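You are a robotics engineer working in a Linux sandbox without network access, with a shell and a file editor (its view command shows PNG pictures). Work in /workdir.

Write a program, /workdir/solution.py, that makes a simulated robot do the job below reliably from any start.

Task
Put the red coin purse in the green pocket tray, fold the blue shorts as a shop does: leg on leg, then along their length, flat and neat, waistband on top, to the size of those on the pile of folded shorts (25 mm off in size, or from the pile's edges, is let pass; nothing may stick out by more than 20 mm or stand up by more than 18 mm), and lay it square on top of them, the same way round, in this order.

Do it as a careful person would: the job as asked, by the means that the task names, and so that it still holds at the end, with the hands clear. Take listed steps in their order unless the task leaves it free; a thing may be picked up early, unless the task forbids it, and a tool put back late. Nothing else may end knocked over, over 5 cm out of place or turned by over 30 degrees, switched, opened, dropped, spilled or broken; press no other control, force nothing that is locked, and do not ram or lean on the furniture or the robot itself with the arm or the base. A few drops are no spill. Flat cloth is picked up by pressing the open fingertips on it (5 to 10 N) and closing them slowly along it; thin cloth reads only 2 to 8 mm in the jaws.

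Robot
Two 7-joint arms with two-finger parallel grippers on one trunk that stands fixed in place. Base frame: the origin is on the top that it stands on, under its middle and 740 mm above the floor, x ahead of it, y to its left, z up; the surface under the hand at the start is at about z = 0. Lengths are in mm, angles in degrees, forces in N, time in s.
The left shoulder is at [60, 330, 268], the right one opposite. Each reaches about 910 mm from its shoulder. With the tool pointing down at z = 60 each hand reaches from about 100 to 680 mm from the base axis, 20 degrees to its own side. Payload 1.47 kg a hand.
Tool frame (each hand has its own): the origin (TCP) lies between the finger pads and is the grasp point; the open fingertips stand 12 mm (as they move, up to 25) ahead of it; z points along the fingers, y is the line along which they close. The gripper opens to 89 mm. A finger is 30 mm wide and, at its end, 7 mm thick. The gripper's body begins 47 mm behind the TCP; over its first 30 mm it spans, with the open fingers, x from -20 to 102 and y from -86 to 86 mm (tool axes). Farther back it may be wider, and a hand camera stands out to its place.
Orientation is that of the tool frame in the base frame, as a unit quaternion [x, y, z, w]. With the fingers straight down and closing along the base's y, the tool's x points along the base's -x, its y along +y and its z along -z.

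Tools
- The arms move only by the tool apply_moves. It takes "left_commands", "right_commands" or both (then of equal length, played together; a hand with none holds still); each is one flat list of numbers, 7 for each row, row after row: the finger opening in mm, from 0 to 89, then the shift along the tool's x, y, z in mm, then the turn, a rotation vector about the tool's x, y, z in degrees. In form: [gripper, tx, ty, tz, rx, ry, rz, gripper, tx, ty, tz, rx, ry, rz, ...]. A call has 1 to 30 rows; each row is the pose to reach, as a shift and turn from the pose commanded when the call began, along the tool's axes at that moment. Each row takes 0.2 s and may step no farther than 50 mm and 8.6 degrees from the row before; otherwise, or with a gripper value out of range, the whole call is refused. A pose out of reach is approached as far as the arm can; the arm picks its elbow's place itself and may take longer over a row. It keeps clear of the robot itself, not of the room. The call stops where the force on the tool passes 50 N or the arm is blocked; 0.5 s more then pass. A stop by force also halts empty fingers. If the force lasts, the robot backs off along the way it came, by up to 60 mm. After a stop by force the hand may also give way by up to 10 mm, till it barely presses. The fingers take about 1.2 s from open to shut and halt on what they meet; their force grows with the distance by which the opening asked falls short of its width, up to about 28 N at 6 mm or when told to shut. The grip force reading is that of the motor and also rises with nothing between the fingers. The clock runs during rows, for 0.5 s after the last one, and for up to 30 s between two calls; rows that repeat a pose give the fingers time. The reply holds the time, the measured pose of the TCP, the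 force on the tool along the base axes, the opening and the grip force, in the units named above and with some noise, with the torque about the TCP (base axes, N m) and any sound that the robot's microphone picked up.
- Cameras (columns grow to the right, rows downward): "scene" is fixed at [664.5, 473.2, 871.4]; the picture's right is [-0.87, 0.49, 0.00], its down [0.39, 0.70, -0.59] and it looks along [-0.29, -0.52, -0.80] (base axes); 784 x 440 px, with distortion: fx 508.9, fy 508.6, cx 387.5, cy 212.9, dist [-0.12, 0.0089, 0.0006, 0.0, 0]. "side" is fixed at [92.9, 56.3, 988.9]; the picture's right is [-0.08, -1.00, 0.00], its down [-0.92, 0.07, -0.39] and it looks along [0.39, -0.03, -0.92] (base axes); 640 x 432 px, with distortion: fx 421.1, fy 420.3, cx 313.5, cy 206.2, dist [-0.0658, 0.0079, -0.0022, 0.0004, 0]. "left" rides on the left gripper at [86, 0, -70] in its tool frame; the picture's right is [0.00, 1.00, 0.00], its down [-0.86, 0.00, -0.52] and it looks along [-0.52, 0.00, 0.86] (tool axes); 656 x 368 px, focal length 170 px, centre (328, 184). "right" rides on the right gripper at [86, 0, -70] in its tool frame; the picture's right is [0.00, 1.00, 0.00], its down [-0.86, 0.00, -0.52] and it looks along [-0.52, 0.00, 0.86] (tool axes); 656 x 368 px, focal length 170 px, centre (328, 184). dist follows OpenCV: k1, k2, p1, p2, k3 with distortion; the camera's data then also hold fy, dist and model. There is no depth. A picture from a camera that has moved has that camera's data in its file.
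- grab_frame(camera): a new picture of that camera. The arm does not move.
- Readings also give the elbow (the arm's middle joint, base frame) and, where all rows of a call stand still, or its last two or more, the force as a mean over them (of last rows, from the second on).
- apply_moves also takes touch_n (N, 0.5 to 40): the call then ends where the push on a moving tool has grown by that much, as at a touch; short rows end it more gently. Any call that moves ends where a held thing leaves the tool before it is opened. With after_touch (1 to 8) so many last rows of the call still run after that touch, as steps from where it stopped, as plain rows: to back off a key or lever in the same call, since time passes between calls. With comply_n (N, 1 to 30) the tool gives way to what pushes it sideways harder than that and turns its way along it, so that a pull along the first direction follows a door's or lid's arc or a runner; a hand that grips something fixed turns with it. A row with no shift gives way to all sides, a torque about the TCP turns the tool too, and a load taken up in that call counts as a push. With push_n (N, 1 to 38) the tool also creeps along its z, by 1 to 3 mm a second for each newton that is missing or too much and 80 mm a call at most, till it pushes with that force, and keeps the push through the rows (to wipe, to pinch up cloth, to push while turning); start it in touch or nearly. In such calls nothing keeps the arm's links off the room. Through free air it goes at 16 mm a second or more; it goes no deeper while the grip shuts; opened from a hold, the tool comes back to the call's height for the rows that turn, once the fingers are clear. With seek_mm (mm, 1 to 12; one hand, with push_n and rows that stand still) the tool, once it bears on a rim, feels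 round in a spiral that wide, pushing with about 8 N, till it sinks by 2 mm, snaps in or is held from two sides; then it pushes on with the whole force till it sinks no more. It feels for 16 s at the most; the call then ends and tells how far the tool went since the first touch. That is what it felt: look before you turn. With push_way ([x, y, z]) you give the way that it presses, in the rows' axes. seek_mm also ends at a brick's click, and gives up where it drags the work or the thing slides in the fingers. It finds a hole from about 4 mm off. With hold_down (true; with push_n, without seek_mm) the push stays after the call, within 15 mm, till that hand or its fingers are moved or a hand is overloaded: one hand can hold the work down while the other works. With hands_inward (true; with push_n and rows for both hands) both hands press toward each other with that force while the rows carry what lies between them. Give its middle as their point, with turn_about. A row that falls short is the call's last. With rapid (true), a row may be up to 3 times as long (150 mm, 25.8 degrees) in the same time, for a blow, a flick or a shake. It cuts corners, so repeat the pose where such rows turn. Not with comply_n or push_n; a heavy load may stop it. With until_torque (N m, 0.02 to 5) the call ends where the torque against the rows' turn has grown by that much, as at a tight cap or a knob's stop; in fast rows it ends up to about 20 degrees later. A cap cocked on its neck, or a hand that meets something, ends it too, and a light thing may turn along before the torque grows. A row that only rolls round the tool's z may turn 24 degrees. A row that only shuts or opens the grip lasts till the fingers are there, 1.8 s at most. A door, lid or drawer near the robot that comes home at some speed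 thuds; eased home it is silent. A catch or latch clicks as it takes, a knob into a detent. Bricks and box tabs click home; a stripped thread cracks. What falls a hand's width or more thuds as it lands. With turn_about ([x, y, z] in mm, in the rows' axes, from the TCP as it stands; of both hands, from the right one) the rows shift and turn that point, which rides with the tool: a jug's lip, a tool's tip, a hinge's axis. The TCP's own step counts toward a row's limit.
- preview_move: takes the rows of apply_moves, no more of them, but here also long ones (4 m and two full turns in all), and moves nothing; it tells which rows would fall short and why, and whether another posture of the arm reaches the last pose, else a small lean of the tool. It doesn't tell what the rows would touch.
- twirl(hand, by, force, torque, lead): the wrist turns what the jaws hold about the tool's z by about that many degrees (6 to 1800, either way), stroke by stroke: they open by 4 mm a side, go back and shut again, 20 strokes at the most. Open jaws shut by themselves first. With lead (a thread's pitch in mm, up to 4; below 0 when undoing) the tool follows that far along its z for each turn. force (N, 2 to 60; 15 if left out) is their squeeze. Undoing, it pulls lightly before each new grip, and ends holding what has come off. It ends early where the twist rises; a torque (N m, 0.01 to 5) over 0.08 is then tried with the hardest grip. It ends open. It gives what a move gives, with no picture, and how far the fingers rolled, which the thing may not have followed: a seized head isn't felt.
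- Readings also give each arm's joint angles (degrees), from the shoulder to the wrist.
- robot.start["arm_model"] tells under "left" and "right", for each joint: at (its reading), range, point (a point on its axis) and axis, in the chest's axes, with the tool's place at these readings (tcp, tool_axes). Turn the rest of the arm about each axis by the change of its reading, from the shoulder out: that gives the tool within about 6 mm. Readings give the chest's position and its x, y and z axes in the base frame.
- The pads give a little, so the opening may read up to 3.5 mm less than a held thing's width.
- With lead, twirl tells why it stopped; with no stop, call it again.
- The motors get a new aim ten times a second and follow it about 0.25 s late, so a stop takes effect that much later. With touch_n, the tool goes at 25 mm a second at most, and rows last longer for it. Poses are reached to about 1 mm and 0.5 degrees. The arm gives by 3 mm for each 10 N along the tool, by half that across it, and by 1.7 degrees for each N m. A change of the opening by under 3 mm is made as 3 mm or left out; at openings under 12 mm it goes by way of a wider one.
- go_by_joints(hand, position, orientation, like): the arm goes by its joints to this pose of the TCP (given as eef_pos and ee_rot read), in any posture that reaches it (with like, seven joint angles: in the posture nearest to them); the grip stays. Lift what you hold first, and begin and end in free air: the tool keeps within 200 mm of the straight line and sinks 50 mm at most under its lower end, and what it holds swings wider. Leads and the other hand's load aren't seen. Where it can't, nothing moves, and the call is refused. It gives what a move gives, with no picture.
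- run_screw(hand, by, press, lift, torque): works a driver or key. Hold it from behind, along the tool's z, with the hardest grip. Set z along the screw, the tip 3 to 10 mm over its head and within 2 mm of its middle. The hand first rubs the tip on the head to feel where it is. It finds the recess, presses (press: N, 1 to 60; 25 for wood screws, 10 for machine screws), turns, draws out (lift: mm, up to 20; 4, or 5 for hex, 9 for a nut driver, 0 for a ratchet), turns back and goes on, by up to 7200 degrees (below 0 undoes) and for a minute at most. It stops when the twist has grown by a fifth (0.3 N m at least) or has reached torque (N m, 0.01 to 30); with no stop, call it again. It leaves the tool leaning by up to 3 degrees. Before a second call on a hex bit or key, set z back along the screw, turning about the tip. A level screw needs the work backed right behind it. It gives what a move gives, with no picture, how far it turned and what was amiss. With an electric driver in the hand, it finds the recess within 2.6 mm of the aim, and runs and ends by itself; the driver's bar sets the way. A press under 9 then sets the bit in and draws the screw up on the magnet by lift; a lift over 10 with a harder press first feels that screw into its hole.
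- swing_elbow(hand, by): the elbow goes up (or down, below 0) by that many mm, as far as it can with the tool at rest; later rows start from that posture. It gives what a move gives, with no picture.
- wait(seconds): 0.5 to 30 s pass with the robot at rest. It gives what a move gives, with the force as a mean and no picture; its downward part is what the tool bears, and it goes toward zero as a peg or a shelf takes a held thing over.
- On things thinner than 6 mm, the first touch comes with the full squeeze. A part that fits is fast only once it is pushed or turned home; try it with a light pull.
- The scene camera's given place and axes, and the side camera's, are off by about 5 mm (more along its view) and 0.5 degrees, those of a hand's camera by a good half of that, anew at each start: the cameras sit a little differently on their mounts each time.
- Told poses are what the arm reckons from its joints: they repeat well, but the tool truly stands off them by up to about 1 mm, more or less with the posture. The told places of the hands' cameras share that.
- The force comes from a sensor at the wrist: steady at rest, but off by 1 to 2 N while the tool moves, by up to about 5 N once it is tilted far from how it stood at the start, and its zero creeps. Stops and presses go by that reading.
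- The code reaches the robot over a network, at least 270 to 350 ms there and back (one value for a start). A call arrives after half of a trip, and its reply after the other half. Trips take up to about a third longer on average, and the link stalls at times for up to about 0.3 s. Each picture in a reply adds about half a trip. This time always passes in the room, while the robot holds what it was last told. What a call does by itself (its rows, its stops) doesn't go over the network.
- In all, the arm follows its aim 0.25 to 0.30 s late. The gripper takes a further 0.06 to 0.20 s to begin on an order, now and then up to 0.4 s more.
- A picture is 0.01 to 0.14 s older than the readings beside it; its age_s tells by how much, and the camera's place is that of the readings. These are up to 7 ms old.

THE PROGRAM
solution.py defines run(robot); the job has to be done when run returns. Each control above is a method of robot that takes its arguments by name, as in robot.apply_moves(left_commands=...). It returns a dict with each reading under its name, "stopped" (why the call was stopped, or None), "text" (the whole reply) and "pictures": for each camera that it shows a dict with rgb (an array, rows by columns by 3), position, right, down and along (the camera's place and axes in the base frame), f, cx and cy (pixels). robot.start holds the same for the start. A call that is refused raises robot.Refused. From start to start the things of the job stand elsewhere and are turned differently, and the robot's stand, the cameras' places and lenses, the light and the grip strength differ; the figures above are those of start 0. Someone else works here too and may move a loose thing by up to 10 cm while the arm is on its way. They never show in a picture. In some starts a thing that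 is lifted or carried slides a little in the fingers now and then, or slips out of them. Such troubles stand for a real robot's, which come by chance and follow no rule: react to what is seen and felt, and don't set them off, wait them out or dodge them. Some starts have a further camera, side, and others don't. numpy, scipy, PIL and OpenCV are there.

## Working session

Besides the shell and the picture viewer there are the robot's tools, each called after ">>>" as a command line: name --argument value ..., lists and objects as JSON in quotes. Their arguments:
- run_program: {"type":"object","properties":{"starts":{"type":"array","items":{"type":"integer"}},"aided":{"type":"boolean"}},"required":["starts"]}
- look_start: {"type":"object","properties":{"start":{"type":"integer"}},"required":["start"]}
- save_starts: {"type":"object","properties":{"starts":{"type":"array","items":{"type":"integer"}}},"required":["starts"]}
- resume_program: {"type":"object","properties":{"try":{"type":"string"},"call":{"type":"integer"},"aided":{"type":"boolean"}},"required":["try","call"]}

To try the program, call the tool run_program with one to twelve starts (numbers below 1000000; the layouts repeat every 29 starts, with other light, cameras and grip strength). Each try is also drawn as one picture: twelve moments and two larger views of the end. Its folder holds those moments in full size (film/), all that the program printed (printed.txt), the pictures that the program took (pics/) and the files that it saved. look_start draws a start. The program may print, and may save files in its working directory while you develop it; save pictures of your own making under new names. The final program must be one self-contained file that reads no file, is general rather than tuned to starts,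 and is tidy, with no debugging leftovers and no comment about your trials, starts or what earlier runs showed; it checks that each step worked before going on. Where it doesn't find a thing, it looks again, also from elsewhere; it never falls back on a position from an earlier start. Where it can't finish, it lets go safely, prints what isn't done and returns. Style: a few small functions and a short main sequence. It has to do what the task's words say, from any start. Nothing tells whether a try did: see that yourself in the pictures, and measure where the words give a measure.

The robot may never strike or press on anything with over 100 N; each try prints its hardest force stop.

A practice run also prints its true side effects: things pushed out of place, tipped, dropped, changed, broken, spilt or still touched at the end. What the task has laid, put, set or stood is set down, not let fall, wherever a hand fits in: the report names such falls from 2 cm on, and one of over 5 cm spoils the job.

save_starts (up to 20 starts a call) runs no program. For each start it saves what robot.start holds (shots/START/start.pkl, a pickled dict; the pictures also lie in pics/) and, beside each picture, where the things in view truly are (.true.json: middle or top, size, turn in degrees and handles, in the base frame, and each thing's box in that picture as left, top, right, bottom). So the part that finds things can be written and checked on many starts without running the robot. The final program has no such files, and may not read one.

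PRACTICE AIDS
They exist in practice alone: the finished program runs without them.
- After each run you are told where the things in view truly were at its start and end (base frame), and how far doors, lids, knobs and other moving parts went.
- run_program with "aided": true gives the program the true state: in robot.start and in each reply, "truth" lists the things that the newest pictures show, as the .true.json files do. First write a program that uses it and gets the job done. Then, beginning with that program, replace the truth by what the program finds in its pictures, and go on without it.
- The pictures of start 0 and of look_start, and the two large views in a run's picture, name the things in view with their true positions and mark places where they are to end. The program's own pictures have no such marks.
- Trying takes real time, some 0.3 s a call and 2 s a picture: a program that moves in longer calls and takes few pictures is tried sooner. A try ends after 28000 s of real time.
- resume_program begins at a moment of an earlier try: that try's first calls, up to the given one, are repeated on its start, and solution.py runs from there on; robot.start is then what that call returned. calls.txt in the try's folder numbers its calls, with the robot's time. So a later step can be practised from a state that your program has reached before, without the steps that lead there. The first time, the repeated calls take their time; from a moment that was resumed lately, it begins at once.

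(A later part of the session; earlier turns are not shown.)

View /workdir/dev/a.png

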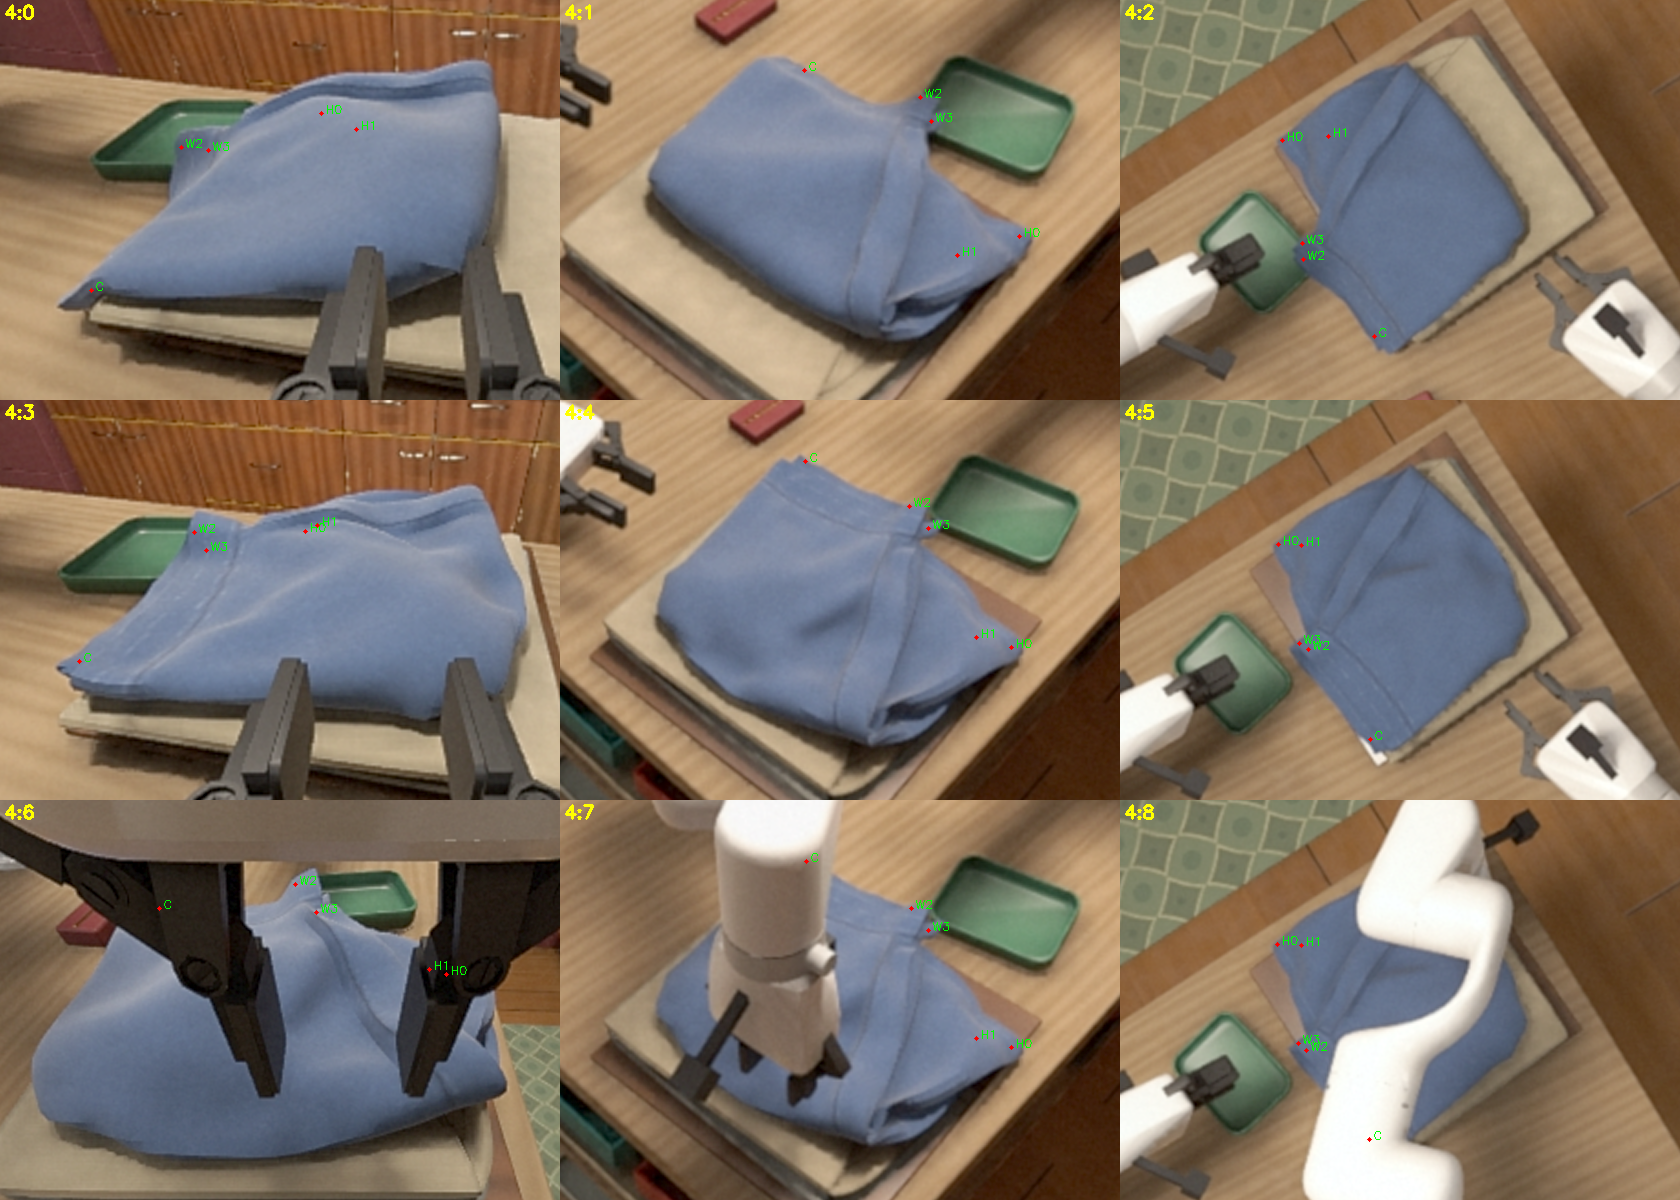

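```bash
cd /workdir; ls; ls dev runs; cat dev/lib0.py
```

```text
dev
pics
runs
shots
solution.py
start0
dev:
a.png
b.png
e1.py
e10.py
e11.py
e12.py
e13.py
e14.py
e15.py
e16.py
e17.py
e18.py
e19.py
e2.py
e20.py
e21.py
e3.py
e4.py
e5.py
e6.py
e7.py
e8.py
e9.py
f0.py
kin.py
lib0.py
m1.py
m2.py
m3.py
m4.py
m5.py
m6.py
m7.py
r.sh
t.py
util.py
v.py
w.py
z.py

runs:
003_start0
004_start14
004_start3
004_start4
004_start5
005_start14
005_start3
005_start4
005_start5
005_start6
005_start7
006_start4
007_start4
008_start4
009_start1
009_start10
009_start12
009_start14
009_start16
009_start17
009_start23
009_start3
009_start4
009_start5
009_start6
009_start7
010_start4
011_start4
012_start4
013_start4
014_start4
015_start4
016_start4
017_start4
018_start4
019_start4
020_start4
021_start4
022_start4
023_start4
import numpy as np, cv2, time, json
from scipy.spatial.transform import Rotation as Rot
HANDS=('left','right'); OTHER={'left':'right','right':'left'}; SIDE={'left':1,'right':-1}
SH={'left':np.array([60.,330,268]),'right':np.array([60.,-330,268])}
def log(*a):
    with open('log.txt','a') as f: print(*a,file=f)
def unit(v):
    v=np.asarray(v,float); return v/np.linalg.norm(v)
def hd(a): return np.array([np.cos(np.radians(a)),np.sin(np.radians(a)),0.])
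def ang(v): return float(np.degrees(np.arctan2(v[1],v[0])))
def wrap(a): return (a+180)%360-180
def V(*a): return np.array(a,float)
UP=np.array([0,0,1.])
def zx(z,x):
    z=unit(z); y=unit(np.cross(z,x)); return Rot.from_matrix(np.column_stack([np.cross(y,z),y,z]))
def tool(yaw=0,tilt=0,roll=0):
    """fingers lean from straight down by tilt toward heading yaw; camera on the far / upper side"""
    t=np.radians(tilt)
    return zx(hd(yaw)*np.sin(t)-UP*np.cos(t),hd(yaw)*np.cos(t)+UP*np.sin(t))*Rot.from_euler('z',roll,degrees=True)
def RZ(a): return Rot.from_euler('z',a,degrees=True)
CAM=np.array([86.,0,-70]); CAMR=Rot.from_rotvec([0,-np.arcsin(0.517),0])
def eye(pos,target,up=UP):
    R=zx(np.asarray(target,float)-pos,up)*CAMR.inv()
    return np.asarray(pos,float)-R.apply(CAM),R
def rodr(a,t):
    K=np.array([[0,-a[2],a[1]],[a[2],0,-a[0]],[-a[1],a[0],0]]); return np.eye(3)+np.sin(t)*K+(1-np.cos(t))*K@K
class Arm:
    def __init__(s,h):
        g=-SIDE[h]; s.h=h
        s.rng=np.array([[-175.0,175],[-116,118],[-175,175],[-3,181],[-175,175],[-95,178],[-175,175]])
        s.pt=SH[h]+np.array([[0,0,0],[0,0,0],[0,0,293],[52.5,0,293],[-25,0,635.5],[-25,0,635.5],[-101,0,732.5]])
        s.ax=np.array([[0,0,g],[0,1,0]]*3+[[0,0,g]],float); s.tcp=SH[h]+[-101,0,882.3]; s.R=np.diag([-1.,-1,1])
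    def fk(s,q):
        R=np.eye(3); t=np.zeros(3); P=[];A=[]
        for p,a,d in zip(s.pt,s.ax,np.radians(q)):
            P.append(R@p+t); A.append(R@a); Q=rodr(a,d); t=t+R@(p-Q@p); R=R@Q
        return R@s.tcp+t,R@s.R,np.array(P),np.array(A)
    def ik(s,p,R,q=None,n=60):
        if q is None: q=[-SIDE[s.h]*ang(p-SH[s.h]),-10,0,100,0,50,0]
        q=np.array(q,float); M=R.as_matrix(); w=np.array([1,1,.5,1,1,1,2.])
        for i in range(n):
            x,Q,P,A=s.fk(q); e=np.r_[(p-x)/300,Rot.from_matrix(M@Q.T).as_rotvec()]; err=np.linalg.norm(e)
            if err<2e-3: break
            J=np.vstack([np.cross(A,x-P).T/300,A.T])*w
            d=w*(J.T@np.linalg.solve(J@J.T+1e-3*np.eye(6),e*min(1,.4/err)))
            q=np.clip(q+np.degrees(d)*min(1,.5/np.abs(d).max()),*s.rng.T)
        return q,err
    def best(s,p,R):
        w=p-R.apply([0,0,247]); a=-SIDE[s.h]*ang(w-SH[s.h]); out=[]
        for q3 in(-50,0,50):
            for q5 in(-80,0,80):
                q,e=s.ik(p,R,[a-q3*.6,-30,q3,120,q5,60,0],40); P=s.fk(q)[2]
                m=np.minimum(q-s.rng[:,0],s.rng[:,1]-q).min()
                out.append((1e4*max(e,.003)-min(m,25)-.05*P[3][2]-.03*SIDE[s.h]*P[3][1],q,e))
        return min(out,key=lambda o:o[0])[1:]
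class Bot:
    def __init__(s,robot):
        s.r=robot; s.last=robot.start; s.arm={h:Arm(h) for h in HANDS}; s.T=robot.start.get('truth',[]); s.np=0
        s.grip={h:(0 if s.last[h+'_opening']<25 and s.last[h+'_gripper_force']>3 else min(89,s.last[h+'_opening'])) for h in HANDS}; s.t0=time.time()
    def pose(s,h): return np.array(s.last[h+'_eef_pos'],float),Rot.from_quat(s.last[h+'_ee_rot'])
    def note(s,tag='',hs=HANDS):
        L=s.last; I=lambda v:' '.join('%.0f'%x for x in v)
        log(f"[{time.time()-s.t0:.0f}s t={L['time']}] {tag} {(L['stopped'] or '')[:90]}",*[f"{h[0].upper()}({I(L[h+'_eef_pos'])}) o={L[h+'_opening']} F={L[h+'_ft_force']} q({I(L[h+'_joint angles'])})" for h in hs])
    def thing(s,n):
        for t in s.T:
            if t['name']==n: return t
    def corners(s):
        t=s.thing('blue shorts'); return np.array(t['own_corners']+[t['neck']])
    def go(s,left=None,right=None,step=45,turn=8,tag='',calm=0,**kw):
        ways={h:(w if isinstance(w,list) else [w]) for h,w in zip(HANDS,(left,right)) if w is not None}
        n=max(len(w) for w in ways.values())
        cur={h:(*s.pose(h),s.grip[h]) for h in ways}; path={h:[] for h in ways}
        for i in range(n):
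            nxt={}
            for h,w in ways.items():
                e=tuple(w[min(i,len(w)-1)])+(None,None)
                nxt[h]=(cur[h][0] if e[0] is None else np.array(e[0],float),cur[h][1] if e[1] is None else e[1],cur[h][2] if e[2] is None else e[2])
            k=max(1,*[int(np.ceil(max(np.linalg.norm(nxt[h][0]-cur[h][0])/step,np.degrees((cur[h][1].inv()*nxt[h][1]).magnitude())/turn)-1e-6)) for h in ways])
            for h in ways:
                rv=(cur[h][1].inv()*nxt[h][1]).as_rotvec()
                for j in range(1,k+1):
                    f=j/k; path[h].append((cur[h][0]+f*(nxt[h][0]-cur[h][0]),cur[h][1]*Rot.from_rotvec(rv*f),cur[h][2]+f*(nxt[h][2]-cur[h][2])))
            cur=nxt
        if calm:
            for h in ways:
                full=[(*s.pose(h),s.grip[h])]*(calm-1)+path[h]+path[h][-1:]*(calm-1)
                path[h]=[(np.mean([e[0] for e in full[i:i+calm]],0),Rot.concatenate([e[1] for e in full[i:i+calm]]).mean(),full[i+calm-1][2]) for i in range(len(full)-calm+1)]
        N=len(next(iter(path.values())))
        for a in range(0,N,30):
            args={}
            for h in ways:
                p0,R0=s.pose(h); rows=[]
                for p,R,g in path[h][a:a+30]:
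                    rows+=[float(np.clip(g,0,89)),*R0.inv().apply(p-p0),*(R0.inv()*R).as_rotvec(degrees=True)]
                args[h+'_commands']=[round(float(v),3) for v in rows]; s.grip[h]=rows[-7]
            s.last=s.r.apply_moves(**args,**kw)
            s.note(tag,list(ways))
            off=max(np.linalg.norm(s.pose(h)[0]-path[h][min(a+30,N)-1][0]) for h in ways)
            if s.last['stopped'] or off>8:
                if not s.last['stopped'] and 'push_n' not in kw: log('   off',round(off,1),[l for l in s.last['text'].split('\n') if not l.startswith(('left_','right_','chest','time')) and 'allow a turn' not in l])
                break
        return s.last
    def do(s,h,w,**kw): return s.go(**{h:w},**kw)
    def joints(s,h,p,R,like=None):
        if like is None:
            like,err=s.arm[h].best(np.array(p,float),R)
            if err>.01: log('   ik err',err)
        s.last=s.r.go_by_joints(hand=h,position=[float(v) for v in p],orientation=[float(v) for v in R.as_quat()],like=[float(v) for v in like]); s.note('joints',[h])
    def wait(s,t): s.last=s.r.wait(seconds=t)
    def pic(s,c,tag=''):
        r=s.r.grab_frame(camera=c)
        if r.get('truth'):
            names={t['name'] for t in r['truth']}; s.T=[t for t in s.T if t['name'] not in names]+r['truth']
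        t=s.thing('blue shorts')
        with open('piclog.txt','a') as f: print(json.dumps({'cam':c,'tag':tag,'truth':t,**{k:s.last[k] for h in HANDS for k in(h+'_eef_pos',h+'_ee_rot',h+'_opening')}}),file=f)
        if t: log('   pic',c,tag,s.corners().astype(int).tolist(),t['top_z'],t['lies_open'])
        return r['pictures'][c]
KEYS={0: [676, -215], 1: [295, -381], 2: [325, -497], 3: [416, -709], 4: [415, -639], 5: [639, -218], 6: [297, -616], 7: [347, -622], 8: [322, -496], 9: [264, -629], 10: [365, -608], 11: [321, -632], 12: [375, -540], 13: [437, -523], 14: [681, -211], 15: [295, -666], 16: [772, 303], 17: [262, -485], 18: [671, -210], 19: [270, -654], 20: [304, -615], 21: [380, -654], 22: [312, -611], 23: [691, -207], 24: [296, -627], 25: [425, -581], 26: [291, -549], 27: [97, -579], 28: [401, -558]}
def layout(b):
    c=b.thing('blue shorts')['centre']
    return min(KEYS,key=lambda k:np.hypot(KEYS[k][0]-c[0],KEYS[k][1]-c[1]))
def pinch(b,h,P,R,opening=50,above=120):
    x=R.apply([1,0,0]); T=P-R.apply([-15*np.sign(x[2])*(abs(x[2])>.05),0,24])
    b.do(h,[(T+UP*above,R,opening),(T+UP*14,R)])
    b.do(h,(T-UP*25,R),touch_n=4,step=5)
    b.do(h,[(None,None,g) for g in (opening,opening/2,0)],push_n=7)
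```

```bash
cd /workdir; for f in f0.py util.py v.py w.py z.py r.sh; do echo "=== $f"; cat dev/$f; done
```

```text
=== f0.py
A=-41; u=hd(A); v=hd(A+90); O=V(664,-282,38)-v*150
def at(x,z,pl,dz=0,y=0,skew=0,g=62,w=162):
    pr=min(pl,50); Rr=Rot.from_rotvec(-v*np.radians(pr))*tool(A+90,g,180); Rl=tool(A,pl,90)
    def back(p,d):
        p=np.radians(p); return -u*(d*np.sin(p)+15*(1-np.cos(p)))-UP*(10+d-d*np.cos(p))
    r=O+u*x+v*y+UP*z+back(pr,14); l=O+u*(x+skew)+v*y+UP*(z-dz)+back(pl,24)
    return (l+v*np.sqrt(w*w-((l-r)**2).sum()),Rl),(r,Rr)
def low(x,z,y=0,w=162):
    Rr=zx(hd(A+62)*.77-UP*.64,hd(A-28))
    return (O+u*(x+8)+v*(y+w)+UP*z,tool(A,60,90)),(O+u*(x+12)+v*y+UP*z,Rr)
def way(b,*E,**kw): b.go(left=[e[0] for e in E],right=[e[1] for e in E],**kw)
def see(b): b.pic('scene'); b.pic('side')
def release(b):
    b.go(left=(None,None,22),right=(None,None,22))
    W={}
    for h in HANDS:
        p,R=b.pose(h); z=R.apply([0,0,1]); W[h]=[(p-unit(z*[1,1,0])*50,R),(p-z*60+UP*120,R)]
    b.go(**W,step=25)
def rel(b):
    c=b.corners()-O; log('      rel',[[int(p@u),int(p@v),int(p[2])] for p in c])
=== util.py
import pickle,json,numpy as np,cv2,glob,os
def project(cam,P):
    d=np.asarray(P,float)-np.asarray(cam['position'])
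    z=d@np.asarray(cam['along']); zz=np.where(z>1,z,1)
    x=d@np.asarray(cam['right'])/zz; y=d@np.asarray(cam['down'])/zz
    ok=z>1
    if cam.get('dist') is not None:
        k1,k2,p1,p2,k3=cam['dist']; r=x*x+y*y; g=1+r*(k1+r*(k2+r*k3)); ok&=r<1.6
        x,y=x*g+2*p1*x*y+p2*(r+2*x*x),y*g+p1*(r+2*y*y)+2*p2*x*y
    u=cam['cx']+cam['f']*x; v=cam['cy']+cam.get('fy',cam['f'])*y
    return np.stack([np.where(ok,u,-1e4),np.where(ok,v,-1e4)],-1)
def top(cam,z=0,x=(-400,1000),y=(-900,900),s=2.0,yaw=0,o=(0,0)):
    X,Y=np.meshgrid(np.arange(x[1],x[0],-s),np.arange(y[1],y[0],-s),indexing='ij')
    c,sn=np.cos(np.radians(yaw)),np.sin(np.radians(yaw))
    uv=project(cam,np.stack([o[0]+c*X-sn*Y,o[1]+sn*X+c*Y,X*0+z],-1)).astype(np.float32)
    return cv2.remap(np.ascontiguousarray(cam['rgb'][:,:,::-1]),uv[...,0],uv[...,1],cv2.INTER_CUBIC)
def start(s): return pickle.load(open(f'/workdir/shots/{s}/start.pkl','rb'))
def truth(s):
    T={}
    for f in glob.glob(f'/workdir/shots/{s}/pics/*.true.json'):
        for t in json.load(open(f))['things']: T[t['name']]=t
    return T
def loadpic(p):
    p=p.rsplit('.',1)[0] if p.endswith(('.png','.json','.jpg')) else p
    c=json.load(open(p+'.json'))
    for k in('position','right','down','along','dist'):
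        if k in c: c[k]=np.array(c[k])
    c['rgb']=cv2.imread(p+'.png' if os.path.exists(p+'.png') else p+'.jpg')[:,:,::-1].copy(); return c
def sheet(ims,n,path,labels=None):
    h=max(i.shape[0] for i in ims); w=max(i.shape[1] for i in ims)
    out=np.zeros((h*((len(ims)+n-1)//n),w*n,3),np.uint8)
    for k,i in enumerate(ims):
        if i.ndim==2: i=np.dstack([i]*3)
        out[k//n*h:k//n*h+i.shape[0],k%n*w:k%n*w+i.shape[1]]=i
        if labels is not None: cv2.putText(out,str(labels[k]),(k%n*w+4,k//n*h+18),0,0.6,(0,255,255),2)
    cv2.imwrite(path,out)
def ray(c,uv):
    x=(uv[0]-c['cx'])/c['f']; y=(uv[1]-c['cy'])/c.get('fy',c['f'])
    if c.get('dist') is not None:
        x,y=cv2.undistortPoints(np.array([[[x,y]]],float),np.eye(3),np.array(c['dist']))[0,0]
    d=c['along']+x*c['right']+y*c['down']; return d/np.linalg.norm(d)
def tri(obs):
    A=0;B=0
    for c,uv in obs:
        d=ray(c,uv); M=np.eye(3)-np.outer(d,d); A=A+M; B=B+M@c['position']
    return np.linalg.solve(A,B)
=== v.py
#!/usr/bin/env python3
# v.py run ncols scale name1 name2 ...   (contact sheet of pics)
import sys
from util import *
run=glob.glob(f'/workdir/runs/{sys.argv[1]}*')[0]; n=int(sys.argv[2]); sc=float(sys.argv[3]); names=sys.argv[4:]
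fs=sorted(f for f in glob.glob(run+'/pics/*.png') if not os.path.basename(f).startswith('000')) if not names else [f for k in names for f in (sorted(glob.glob(f'{run}/pics/{k}*.png')) or sorted(glob.glob(f'{run}/{k}*.png')))]
ims=[]
for f in fs:
    i=cv2.imread(f)
    if f.endswith(('_left.png','_right.png')): i=i[::-1,::-1]
    k=sc*656/i.shape[1] if '/pics/' in f else sc
    ims.append(cv2.resize(i,None,fx=k,fy=k,interpolation=cv2.INTER_AREA if k<1 else cv2.INTER_CUBIC))
sheet(ims,n,'/workdir/dev/a.png',[os.path.basename(f)[:-4] for f in fs])
=== w.py
#!/usr/bin/env python3
# w.py run ncols size starts(comma or all) picidx(slice or comma or tag)  -> crops round the cloth with the true corners
import sys
from util import *
def pics(run):
    fs=sorted(f for f in glob.glob(run+'/pics/*.png') if not os.path.basename(f).startswith('000'))
    L=[json.loads(l) for l in open(run+'/piclog.txt')]
    return list(zip(fs[len(fs)-len(L):],L))
def crop(f,l,size,mark=True):
    c=loadpic(f); im=c['rgb'][:,:,::-1]; t=l['truth']; Hh,Ww=size
    if t:
        P=np.array(t['own_corners']+[t['neck']]); uv=project(c,np.array(list(P)+t['corners']+[t['centre']])); cen=np.array(t['centre'])
    else: uv=np.array([[0,0],[im.shape[1],im.shape[0]]]); cen=c['position']+c['along']*300
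    d=project(c,cen+[3,0,10])-project(c,cen); a=np.degrees(np.arctan2(d[1],d[0]))+90
    a=round(a/90)*90
    q=np.clip(uv,0,[im.shape[1],im.shape[0]]); mid=(q.min(0)+q.max(0))/2; ext=np.ptp(q,axis=0)*1.1+40
    if a%180: ext=ext[::-1]
    M=cv2.getRotationMatrix2D(tuple(map(float,mid)),a,min(Ww/ext[0],Hh/ext[1])); M[:,2]+=np.array([Ww,Hh])/2-mid
    o=cv2.warpAffine(np.ascontiguousarray(im),M,(Ww,Hh),flags=cv2.INTER_CUBIC)
    o=(255*(o/255.)**.75).astype(np.uint8)
    if t and mark:
        for n,p in zip(['H0','H1','W2','W3','C'],uv@M[:,:2].T+M[:,2]):
            if abs(p).max()<5000: p=tuple(int(v) for v in p); cv2.circle(o,p,2,(0,0,255),-1); cv2.putText(o,n,(p[0]+4,p[1]),0,.4,(0,255,0),1)
    return o
if __name__=='__main__':
    n=int(sys.argv[2]); size=tuple(map(int,sys.argv[3].split('x')))[::-1]; ims=[];lab=[]
    runs=sorted(glob.glob(f'/workdir/runs/{sys.argv[1]}_*')) if sys.argv[4]=='all' else [glob.glob(f'/workdir/runs/{sys.argv[1]}_start{s}')[0] for s in sys.argv[4].split(',')]
    for run in runs:
        P=pics(run); k=sys.argv[5]
        idx=range(len(P))[slice(*[int(v) if v else None for v in k.split(':')])] if ':' in k else [i for v in k.split(',') for i in([int(v)%len(P)] if v.lstrip('-').isdigit() else [j for j in range(len(P)) if P[j][1]['tag']==v])]
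        for i in idx: ims.append(crop(*P[i],size)); lab.append(run.split('start')[1]+':'+str(i)+' '+P[i][1]['tag'])
    sheet(ims,n,'/workdir/dev/a.png',lab)
=== z.py
# z.py run ncols size x,y,z radius idx : zoom on a point
import sys
from w import *
def zoom(f,P,r,n):
    c=loadpic(f); d=P-c['position']; d/=np.linalg.norm(d); a=np.cross(d,[0.01,0,1]); a/=np.linalg.norm(a); e=np.cross(d,a)
    g=np.linspace(-r,r,n); uv=project(c,P+g[None,:,None]*a+g[:,None,None]*e).astype(np.float32)
    return cv2.remap(np.ascontiguousarray(c['rgb'][:,:,::-1]),uv[...,0],uv[...,1],cv2.INTER_CUBIC)
if __name__=='__main__':
    P=pics(glob.glob(f'/workdir/runs/{sys.argv[1]}*')[0])
    sheet([zoom(P[int(i)][0],np.array(eval(sys.argv[4]),float),float(sys.argv[5]),int(sys.argv[3])) for i in sys.argv[6].split(',')],int(sys.argv[2]),'a.png')
=== r.sh
#!/bin/bash
# r.sh ncols WxH : log + sheet of the newest run
cd /workdir/dev; r=$(ls ../runs | tail -1); cut -c1-${3:-230} ../runs/$r/log.txt | awk '/pic/{if(p)next;p=1;print;next}{p=0;print}'; tail -1 ../runs/$r/calls.txt; python3 w.py ${r%%_*} ${1:-5} ${2:-380x380} ${r##*start} :
```

View /workdir/start0/pics/000_scene.png

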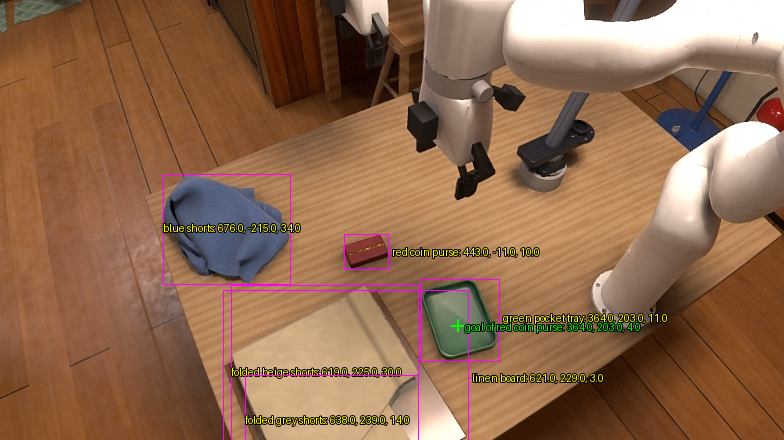

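View /workdir/start0/pics/000_side.png

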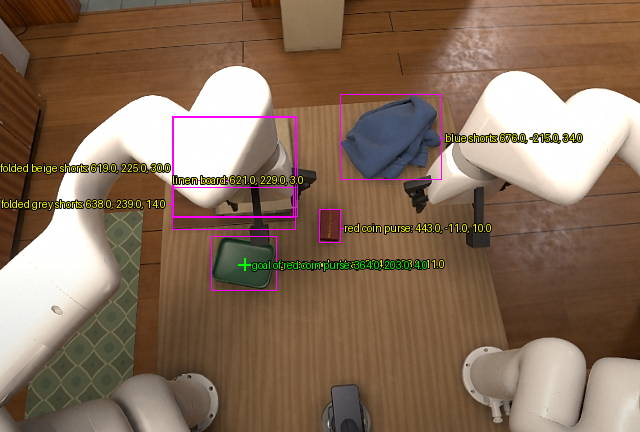

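```bash
cd /workdir; for f in e7 e4 e9 e10 e11 e12 e13 e18 e21; do echo "=== $f"; cat dev/$f.py; done; cat shots/4/pics/000_side.true.json | head -c 3500; ls shots/4/pics
```

```text
=== e7
VAR=[(-20,35,12,6,32),(-20,50,20,6,32),(-20,20,6,6,32),(-20,35,12,3,44),(0,45,15,7,36),(25,50,11,11,44)]
STARTS=[5,3,4,14,6,7,16,1,10,17,12,23]
def run(robot):
    b=Bot(robot); s=layout(b); hh,tilt,d,c,op=VAR[STARTS.index(s)%6]
    h='left' if s in(16,1,17) else 'right'; o=OTHER[h]; m=SIDE[o]
    oc=b.corners(); a=ang(oc[0]-oc[2])+35
    tip=oc[3]*[1,1,0]+RZ(a).apply([-8,-10,0])
    H=V(450,-100*m,0)
    P=tip+hd(a-20)*d+hd(a+70)*c; R=tool(a+hh,tilt)
    view=lambda k:eye(H-hd(k*m)*330+UP*600,H+UP*470)
    b.joints(o,V(330,330*m,450),tool(-30*m,40))
    b.joints(h,*eye(tip+hd(a+25)*20+UP*260,tip+hd(a+25)*30,hd(a+hh))); b.pic(h,'heap')
    b.joints(h,P+UP*150,R); b.pic(h,'near')
    pinch(b,h,P,R,op,100)
    b.do(h,[(P+UP*380,R)])
    b.go(**{h:(H+UP*780,tool(45*m,75)),o:view(-95)},calm=6)
    b.pic(o,'hang')
    for k in(-55,-15):
        b.do(o,view(k)); b.pic(o,'hang')
=== e4
def run(robot):
    b=Bot(robot)
    X=V(383,-5,447); a=-55
    b.joints('left',X-hd(a)*60+UP*22,tool(a,90))
    b.pic('left')
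    b.go(left=[(X+hd(a)*15+UP*22,None,89)])
    b.pic('left')
    b.go(left=[(None,None,0)])
    b.pic('left')
    b.go(left=(V(400,140,560),tool(-90,25)),right=(V(400,-140,560),tool(90,45)),step=30)
    b.pic('scene'); b.pic('side')
    b.go(left=(V(400,200,560),None),right=(V(400,-200,560),None),step=5,touch_n=4)
    b.pic('scene'); b.pic('side'); b.pic('left'); b.pic('right')
=== e9
def run(robot):
    b=Bot(robot)
    def see(): b.pic('scene'); b.pic('side')
    def both(x,z,f): return (V(x,166,z),tool(-90-25*f,25*(1-f))),(V(x,-166,z),tool(90+45*f,45*(1-f)))
    def way(*P,**kw):
        E=[both(*p) for p in P]; b.go(left=[e[0] for e in E],right=[e[1] for e in E],**kw)
    way((520,520,0),(490,270,0),(260,50,1),(220,38,1),step=30,calm=3)
    see()
    b.go(left=[(None,None,50),(V(215,166,120),None),(V(200,330,260),tool(-70,30))])
    b.pic('left')
    b.go(right=[(None,None,50),(V(215,-166,120),None),(V(220,-250,260),tool(70,30))])
    b.pic('left'); b.pic('right'); see()
=== e10
def run(robot):
    b=Bot(robot)
    def see(): b.pic('scene'); b.pic('left')
    b.joints('left',*eye(V(330,300,330),V(260,0,250)))
    P=V(212,-3,0); R=tool(0,0)
    pinch(b,'right',P,R,60,80)
    b.pic('right'); see()
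    b.go(right=[(V(230,-3,200),None)])
    see()
    b.go(right=[(V(330,-50,540),tool(0,40))],calm=5)
    see()
    b.go(left=eye(V(150,220,520),V(330,-50,380)))
    b.pic('left')
=== e11
def run(robot):
    b=Bot(robot)
    def see(): b.pic('scene'); b.pic('left')
    d=-25; C=V(380,-20,0)
    b.joints('left',C-hd(d-15)*110+UP*150,tool(d-15,75))
    b.go(right=[(C+hd(d)*200+UP*520,tool(d,40)),(C+hd(d)*190+UP*260,tool(d,10)),(C+UP*260,tool(d,0))],calm=3)
    see()
    b.go(right=[(C+UP*310,None)],calm=3)
    see()
    b.go(right=[(C+UP*360,None)],calm=3)
    see()
=== e12
def run(robot):
    b=Bot(robot)
    def see(): b.pic('scene'); b.pic('left')
    d=-25; C=V(380,-20,0); G=C-hd(d)*6; R=tool(d,85)
    b.go(left=(V(270,120,260),None,89))
    b.joints('left',G-hd(d)*60+UP*225,R)
    b.go(left=[(G+UP*225,R,89)]); b.pic('left')
    b.go(left=[(None,None,25),(G+UP*140,R)],step=15); b.pic('left')
    b.go(left=[(None,None,0)]); see()
    u=hd(-41); v=hd(49); H=V(440,-200,0)
    b.go(left=[(H+v*160+UP*570,tool(-41,45,90))],right=[(H+UP*600,tool(49,55))],calm=5)
    see(); b.pic('side'); b.pic('right')
=== e13
def run(robot):
    b=Bot(robot)
    def see(): b.pic('scene'); b.pic('side')
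    a=-41; u=hd(a); v=hd(a+90); H=V(440,-200,0)
    def at(x,z,dz,pl,pr,g=55,w=172):
        Rr=Rot.from_rotvec(-v*np.radians(pr))*tool(a+90,g,180)
        return (H+u*x+v*np.sqrt(w*w-dz*dz)+UP*(z-dz),tool(a,pl,90)),(H+u*x+UP*z,Rr)
    def way(*P,**kw):
        E=[at(*p) for p in P]; b.go(left=[e[0] for e in E],right=[e[1] for e in E],**kw)
    way((0,590,30,30,20),calm=5); see()
    way((0,590,30,30,20,55,200),step=4,touch_n=3); see()
    w=np.linalg.norm(b.pose('left')[0]-b.pose('right')[0])-2; log('w',w)
    way((0,590,55,30,20,55,w),calm=5); see()
    way((0,570,0,30,20,65,w),calm=5); see()
=== e18
def run(robot):
    b=Bot(robot)
    way(b,at(-130,545,45,55,150),calm=6)
    way(b,at(-130,515,45,55,150),at(-30,410,70,40,70),at(75,300,90,25,20),step=25,calm=3); see(b); rel(b)
    way(b,at(-60,165,75),low(-185,45),step=25); see(b); rel(b)
    way(b,at(-60,300,60),at(-330,520,0,10,100),at(-330,500,-25,0,100),calm=4); see(b); rel(b)
    way(b,at(-330,540,-10,55,100),calm=6); see(b); rel(b)
    way(b,at(-130,545,45,55,150),calm=6); see(b); rel(b)
    way(b,at(-130,515,45,55,150),at(-30,410,70,40,70),at(75,300,90,25,20),step=25,calm=3)
    way(b,at(-60,165,75),low(-185,45),step=25); see(b); rel(b)
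=== e21
def run(robot):
    b=Bot(robot)
    P=lambda x,y,z:O+u*x+v*y+UP*z
    def look():
        b.do('right',[(b.pose('right')[0]*[1,1,0]+UP*150,None),eye(P(60,-110,170),P(20,110,0))]); b.pic('right'); see(b); rel(b)
    way(b,low(-188,32)); release(b)
    b.joints('right',*eye(P(60,-110,190),P(20,110,0))); look()
    R=tool(A+90,0)
    pinch(b,'right',P(72,130,0),R,60,70)
    p=b.pose('right')[0]
    b.do('right',[(p+UP*8,),(p+UP*8+u*52,),(p+UP*4+u*52,),(None,None,40),(p+UP*60+u*58,)],step=10); look()
    W=[]
    for x,y,a in[(112,y,0) for y in(25,50,125,150,205,230)]+[(112-k*.95,250-k*.3,107) for k in(25,50,125,150,200)]:
        W+=[(P(x,y,75),tool(A+a,0),44),(P(x,y,31),),(None,),(P(x,y,75),)]
    b.do('right',W)
    look()
{"time_s": 0.0, "things": [{"name": "red coin purse", "centre": [362.0, -324.0, 10.0], "size": [80.0, 48.0, 20.0], "yaw": 133.0, "tilt": 0, "foot_top_z": [0.0, 20.0], "box": [277, 222, 303, 254]}, {"name": "din dish", "top": [521.0, -79.0, 4.0], "size": [102.0, 132.0], "yaw": 148.0}, {"name": "blue shorts", "centre": [415.0, -639.0, 34.0], "corners": [[304.0, -683.0, 1.0], [437.0, -755.0, 34.0], [540.0, -549.0, 2.0], [433.0, -492.0, 3.0]], "top_z": 115.0, "own_corners": [[443.0, -676.0, 1.0], [520.0, -571.0, 1.0], [440.0, -505.0, 5.0], [324.0, -600.0, 2.0]], "lies_open": 0.18, "neck": [448.0, -568.0, 1.0], "box": [225, 318, 334, 422]}, {"name": "green pocket tray", "centre": [521.0, -79.0, 11.0], "size": [110.0, 140.0, 22.0], "yaw": 148.0, "tilt": 0, "foot_top_z": [0.0, 22.0], "box": [341, 134, 404, 195]}, {"name": "folded beige shorts", "centre": [664.0, -282.0, 30.0], "size": [317.0, 278.0, 16.0], "yaw": 49.0, "tilt": 0, "foot_top_z": [22.0, 38.0], "box": [326, 203, 481, 333]}, {"name": "folded grey shorts", "centre": [685.0, -285.0, 14.0], "size":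 [317.0, 278.0, 16.0], "yaw": 47.0, "tilt": 0, "foot_top_z": [3.0, 24.0], "box": [385, 204, 482, 332]}, {"name": "linen board", "centre": [669.0, -280.0, 3.0], "size": [310.0, 310.0, 6.0], "yaw": 48.0, "tilt": 0, "foot_top_z": [0.0, 6.0], "box": [326, 172, 494, 341]}]}000_left.json
000_left.png
000_left.true.json
000_right.json
000_right.png
000_right.true.json
000_scene.json
000_scene.png
000_scene.true.json
000_side.json
000_side.png
000_side.true.json
```

```bash
cd /workdir/dev; python3 w.py 011 4 400x400 4 : ; cp a.png b.png; python3 w.py 023 4 400x400 4 :; cut -c1-250 ../runs/011_start4/log.txt
```

```text
[30s t=53.5]   L(225 162 41) o=3.1 F=[1.0, -13.6, 0.2] q(65 -25 -28 176 -25 27 -54) R(222 -161 41) o=3.1 F=[0.3, 13.5, 0.1] q(20 -27 38 176 35 30 -111)
   pic scene  [[563, -160, 22], [500, 175, -208], [230, 171, 55], [233, -171, 19], [209, 25, 26]] 69.0 0.59
   pic side  [[563, -160, 22], [504, 179, -208], [230, 171, 55], [233, -171, 19], [209, 25, 26]] 69.0 0.59
[55s t=58.4]  stopped in row 9 (left hand): the arm was blocked (arm near the robot's body); the command L(204 272 209) o=49.6 F=[-0.4, -0.6, -0.3] q(35 -97 -29 172 -16 90 -54)
   pic left  [[563, -160, 22], [503, 186, -199], [193, 152, 32], [231, -177, 17], [199, 9, 2]] 69.0 0.61
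[68s t=63.0]   R(219 -250 259) o=50.3 F=[0.0, -0.8, -0.9] q(-10 -84 -5 168 25 91 -79)
   pic left  [[563, -160, 22], [497, 186, -203], [193, 152, 32], [222, -171, 15], [198, 10, 2]] 68.0 0.61
   pic right  [[563, -160, 22], [497, 186, -203], [193, 152, 32], [222, -171, 15], [198, 10, 2]] 68.0 0.61
   pic scene  [[563, -160, 22], [497, 186, -203], [193, 152, 32], [222, -171, 15], [198, 10, 2]] 68.0 0.61
   pic side  [[563, -160, 22], [497, 186, -203], [193, 152, 32], [222, -171, 15], [198, 10, 2]] 68.0 0.61
```

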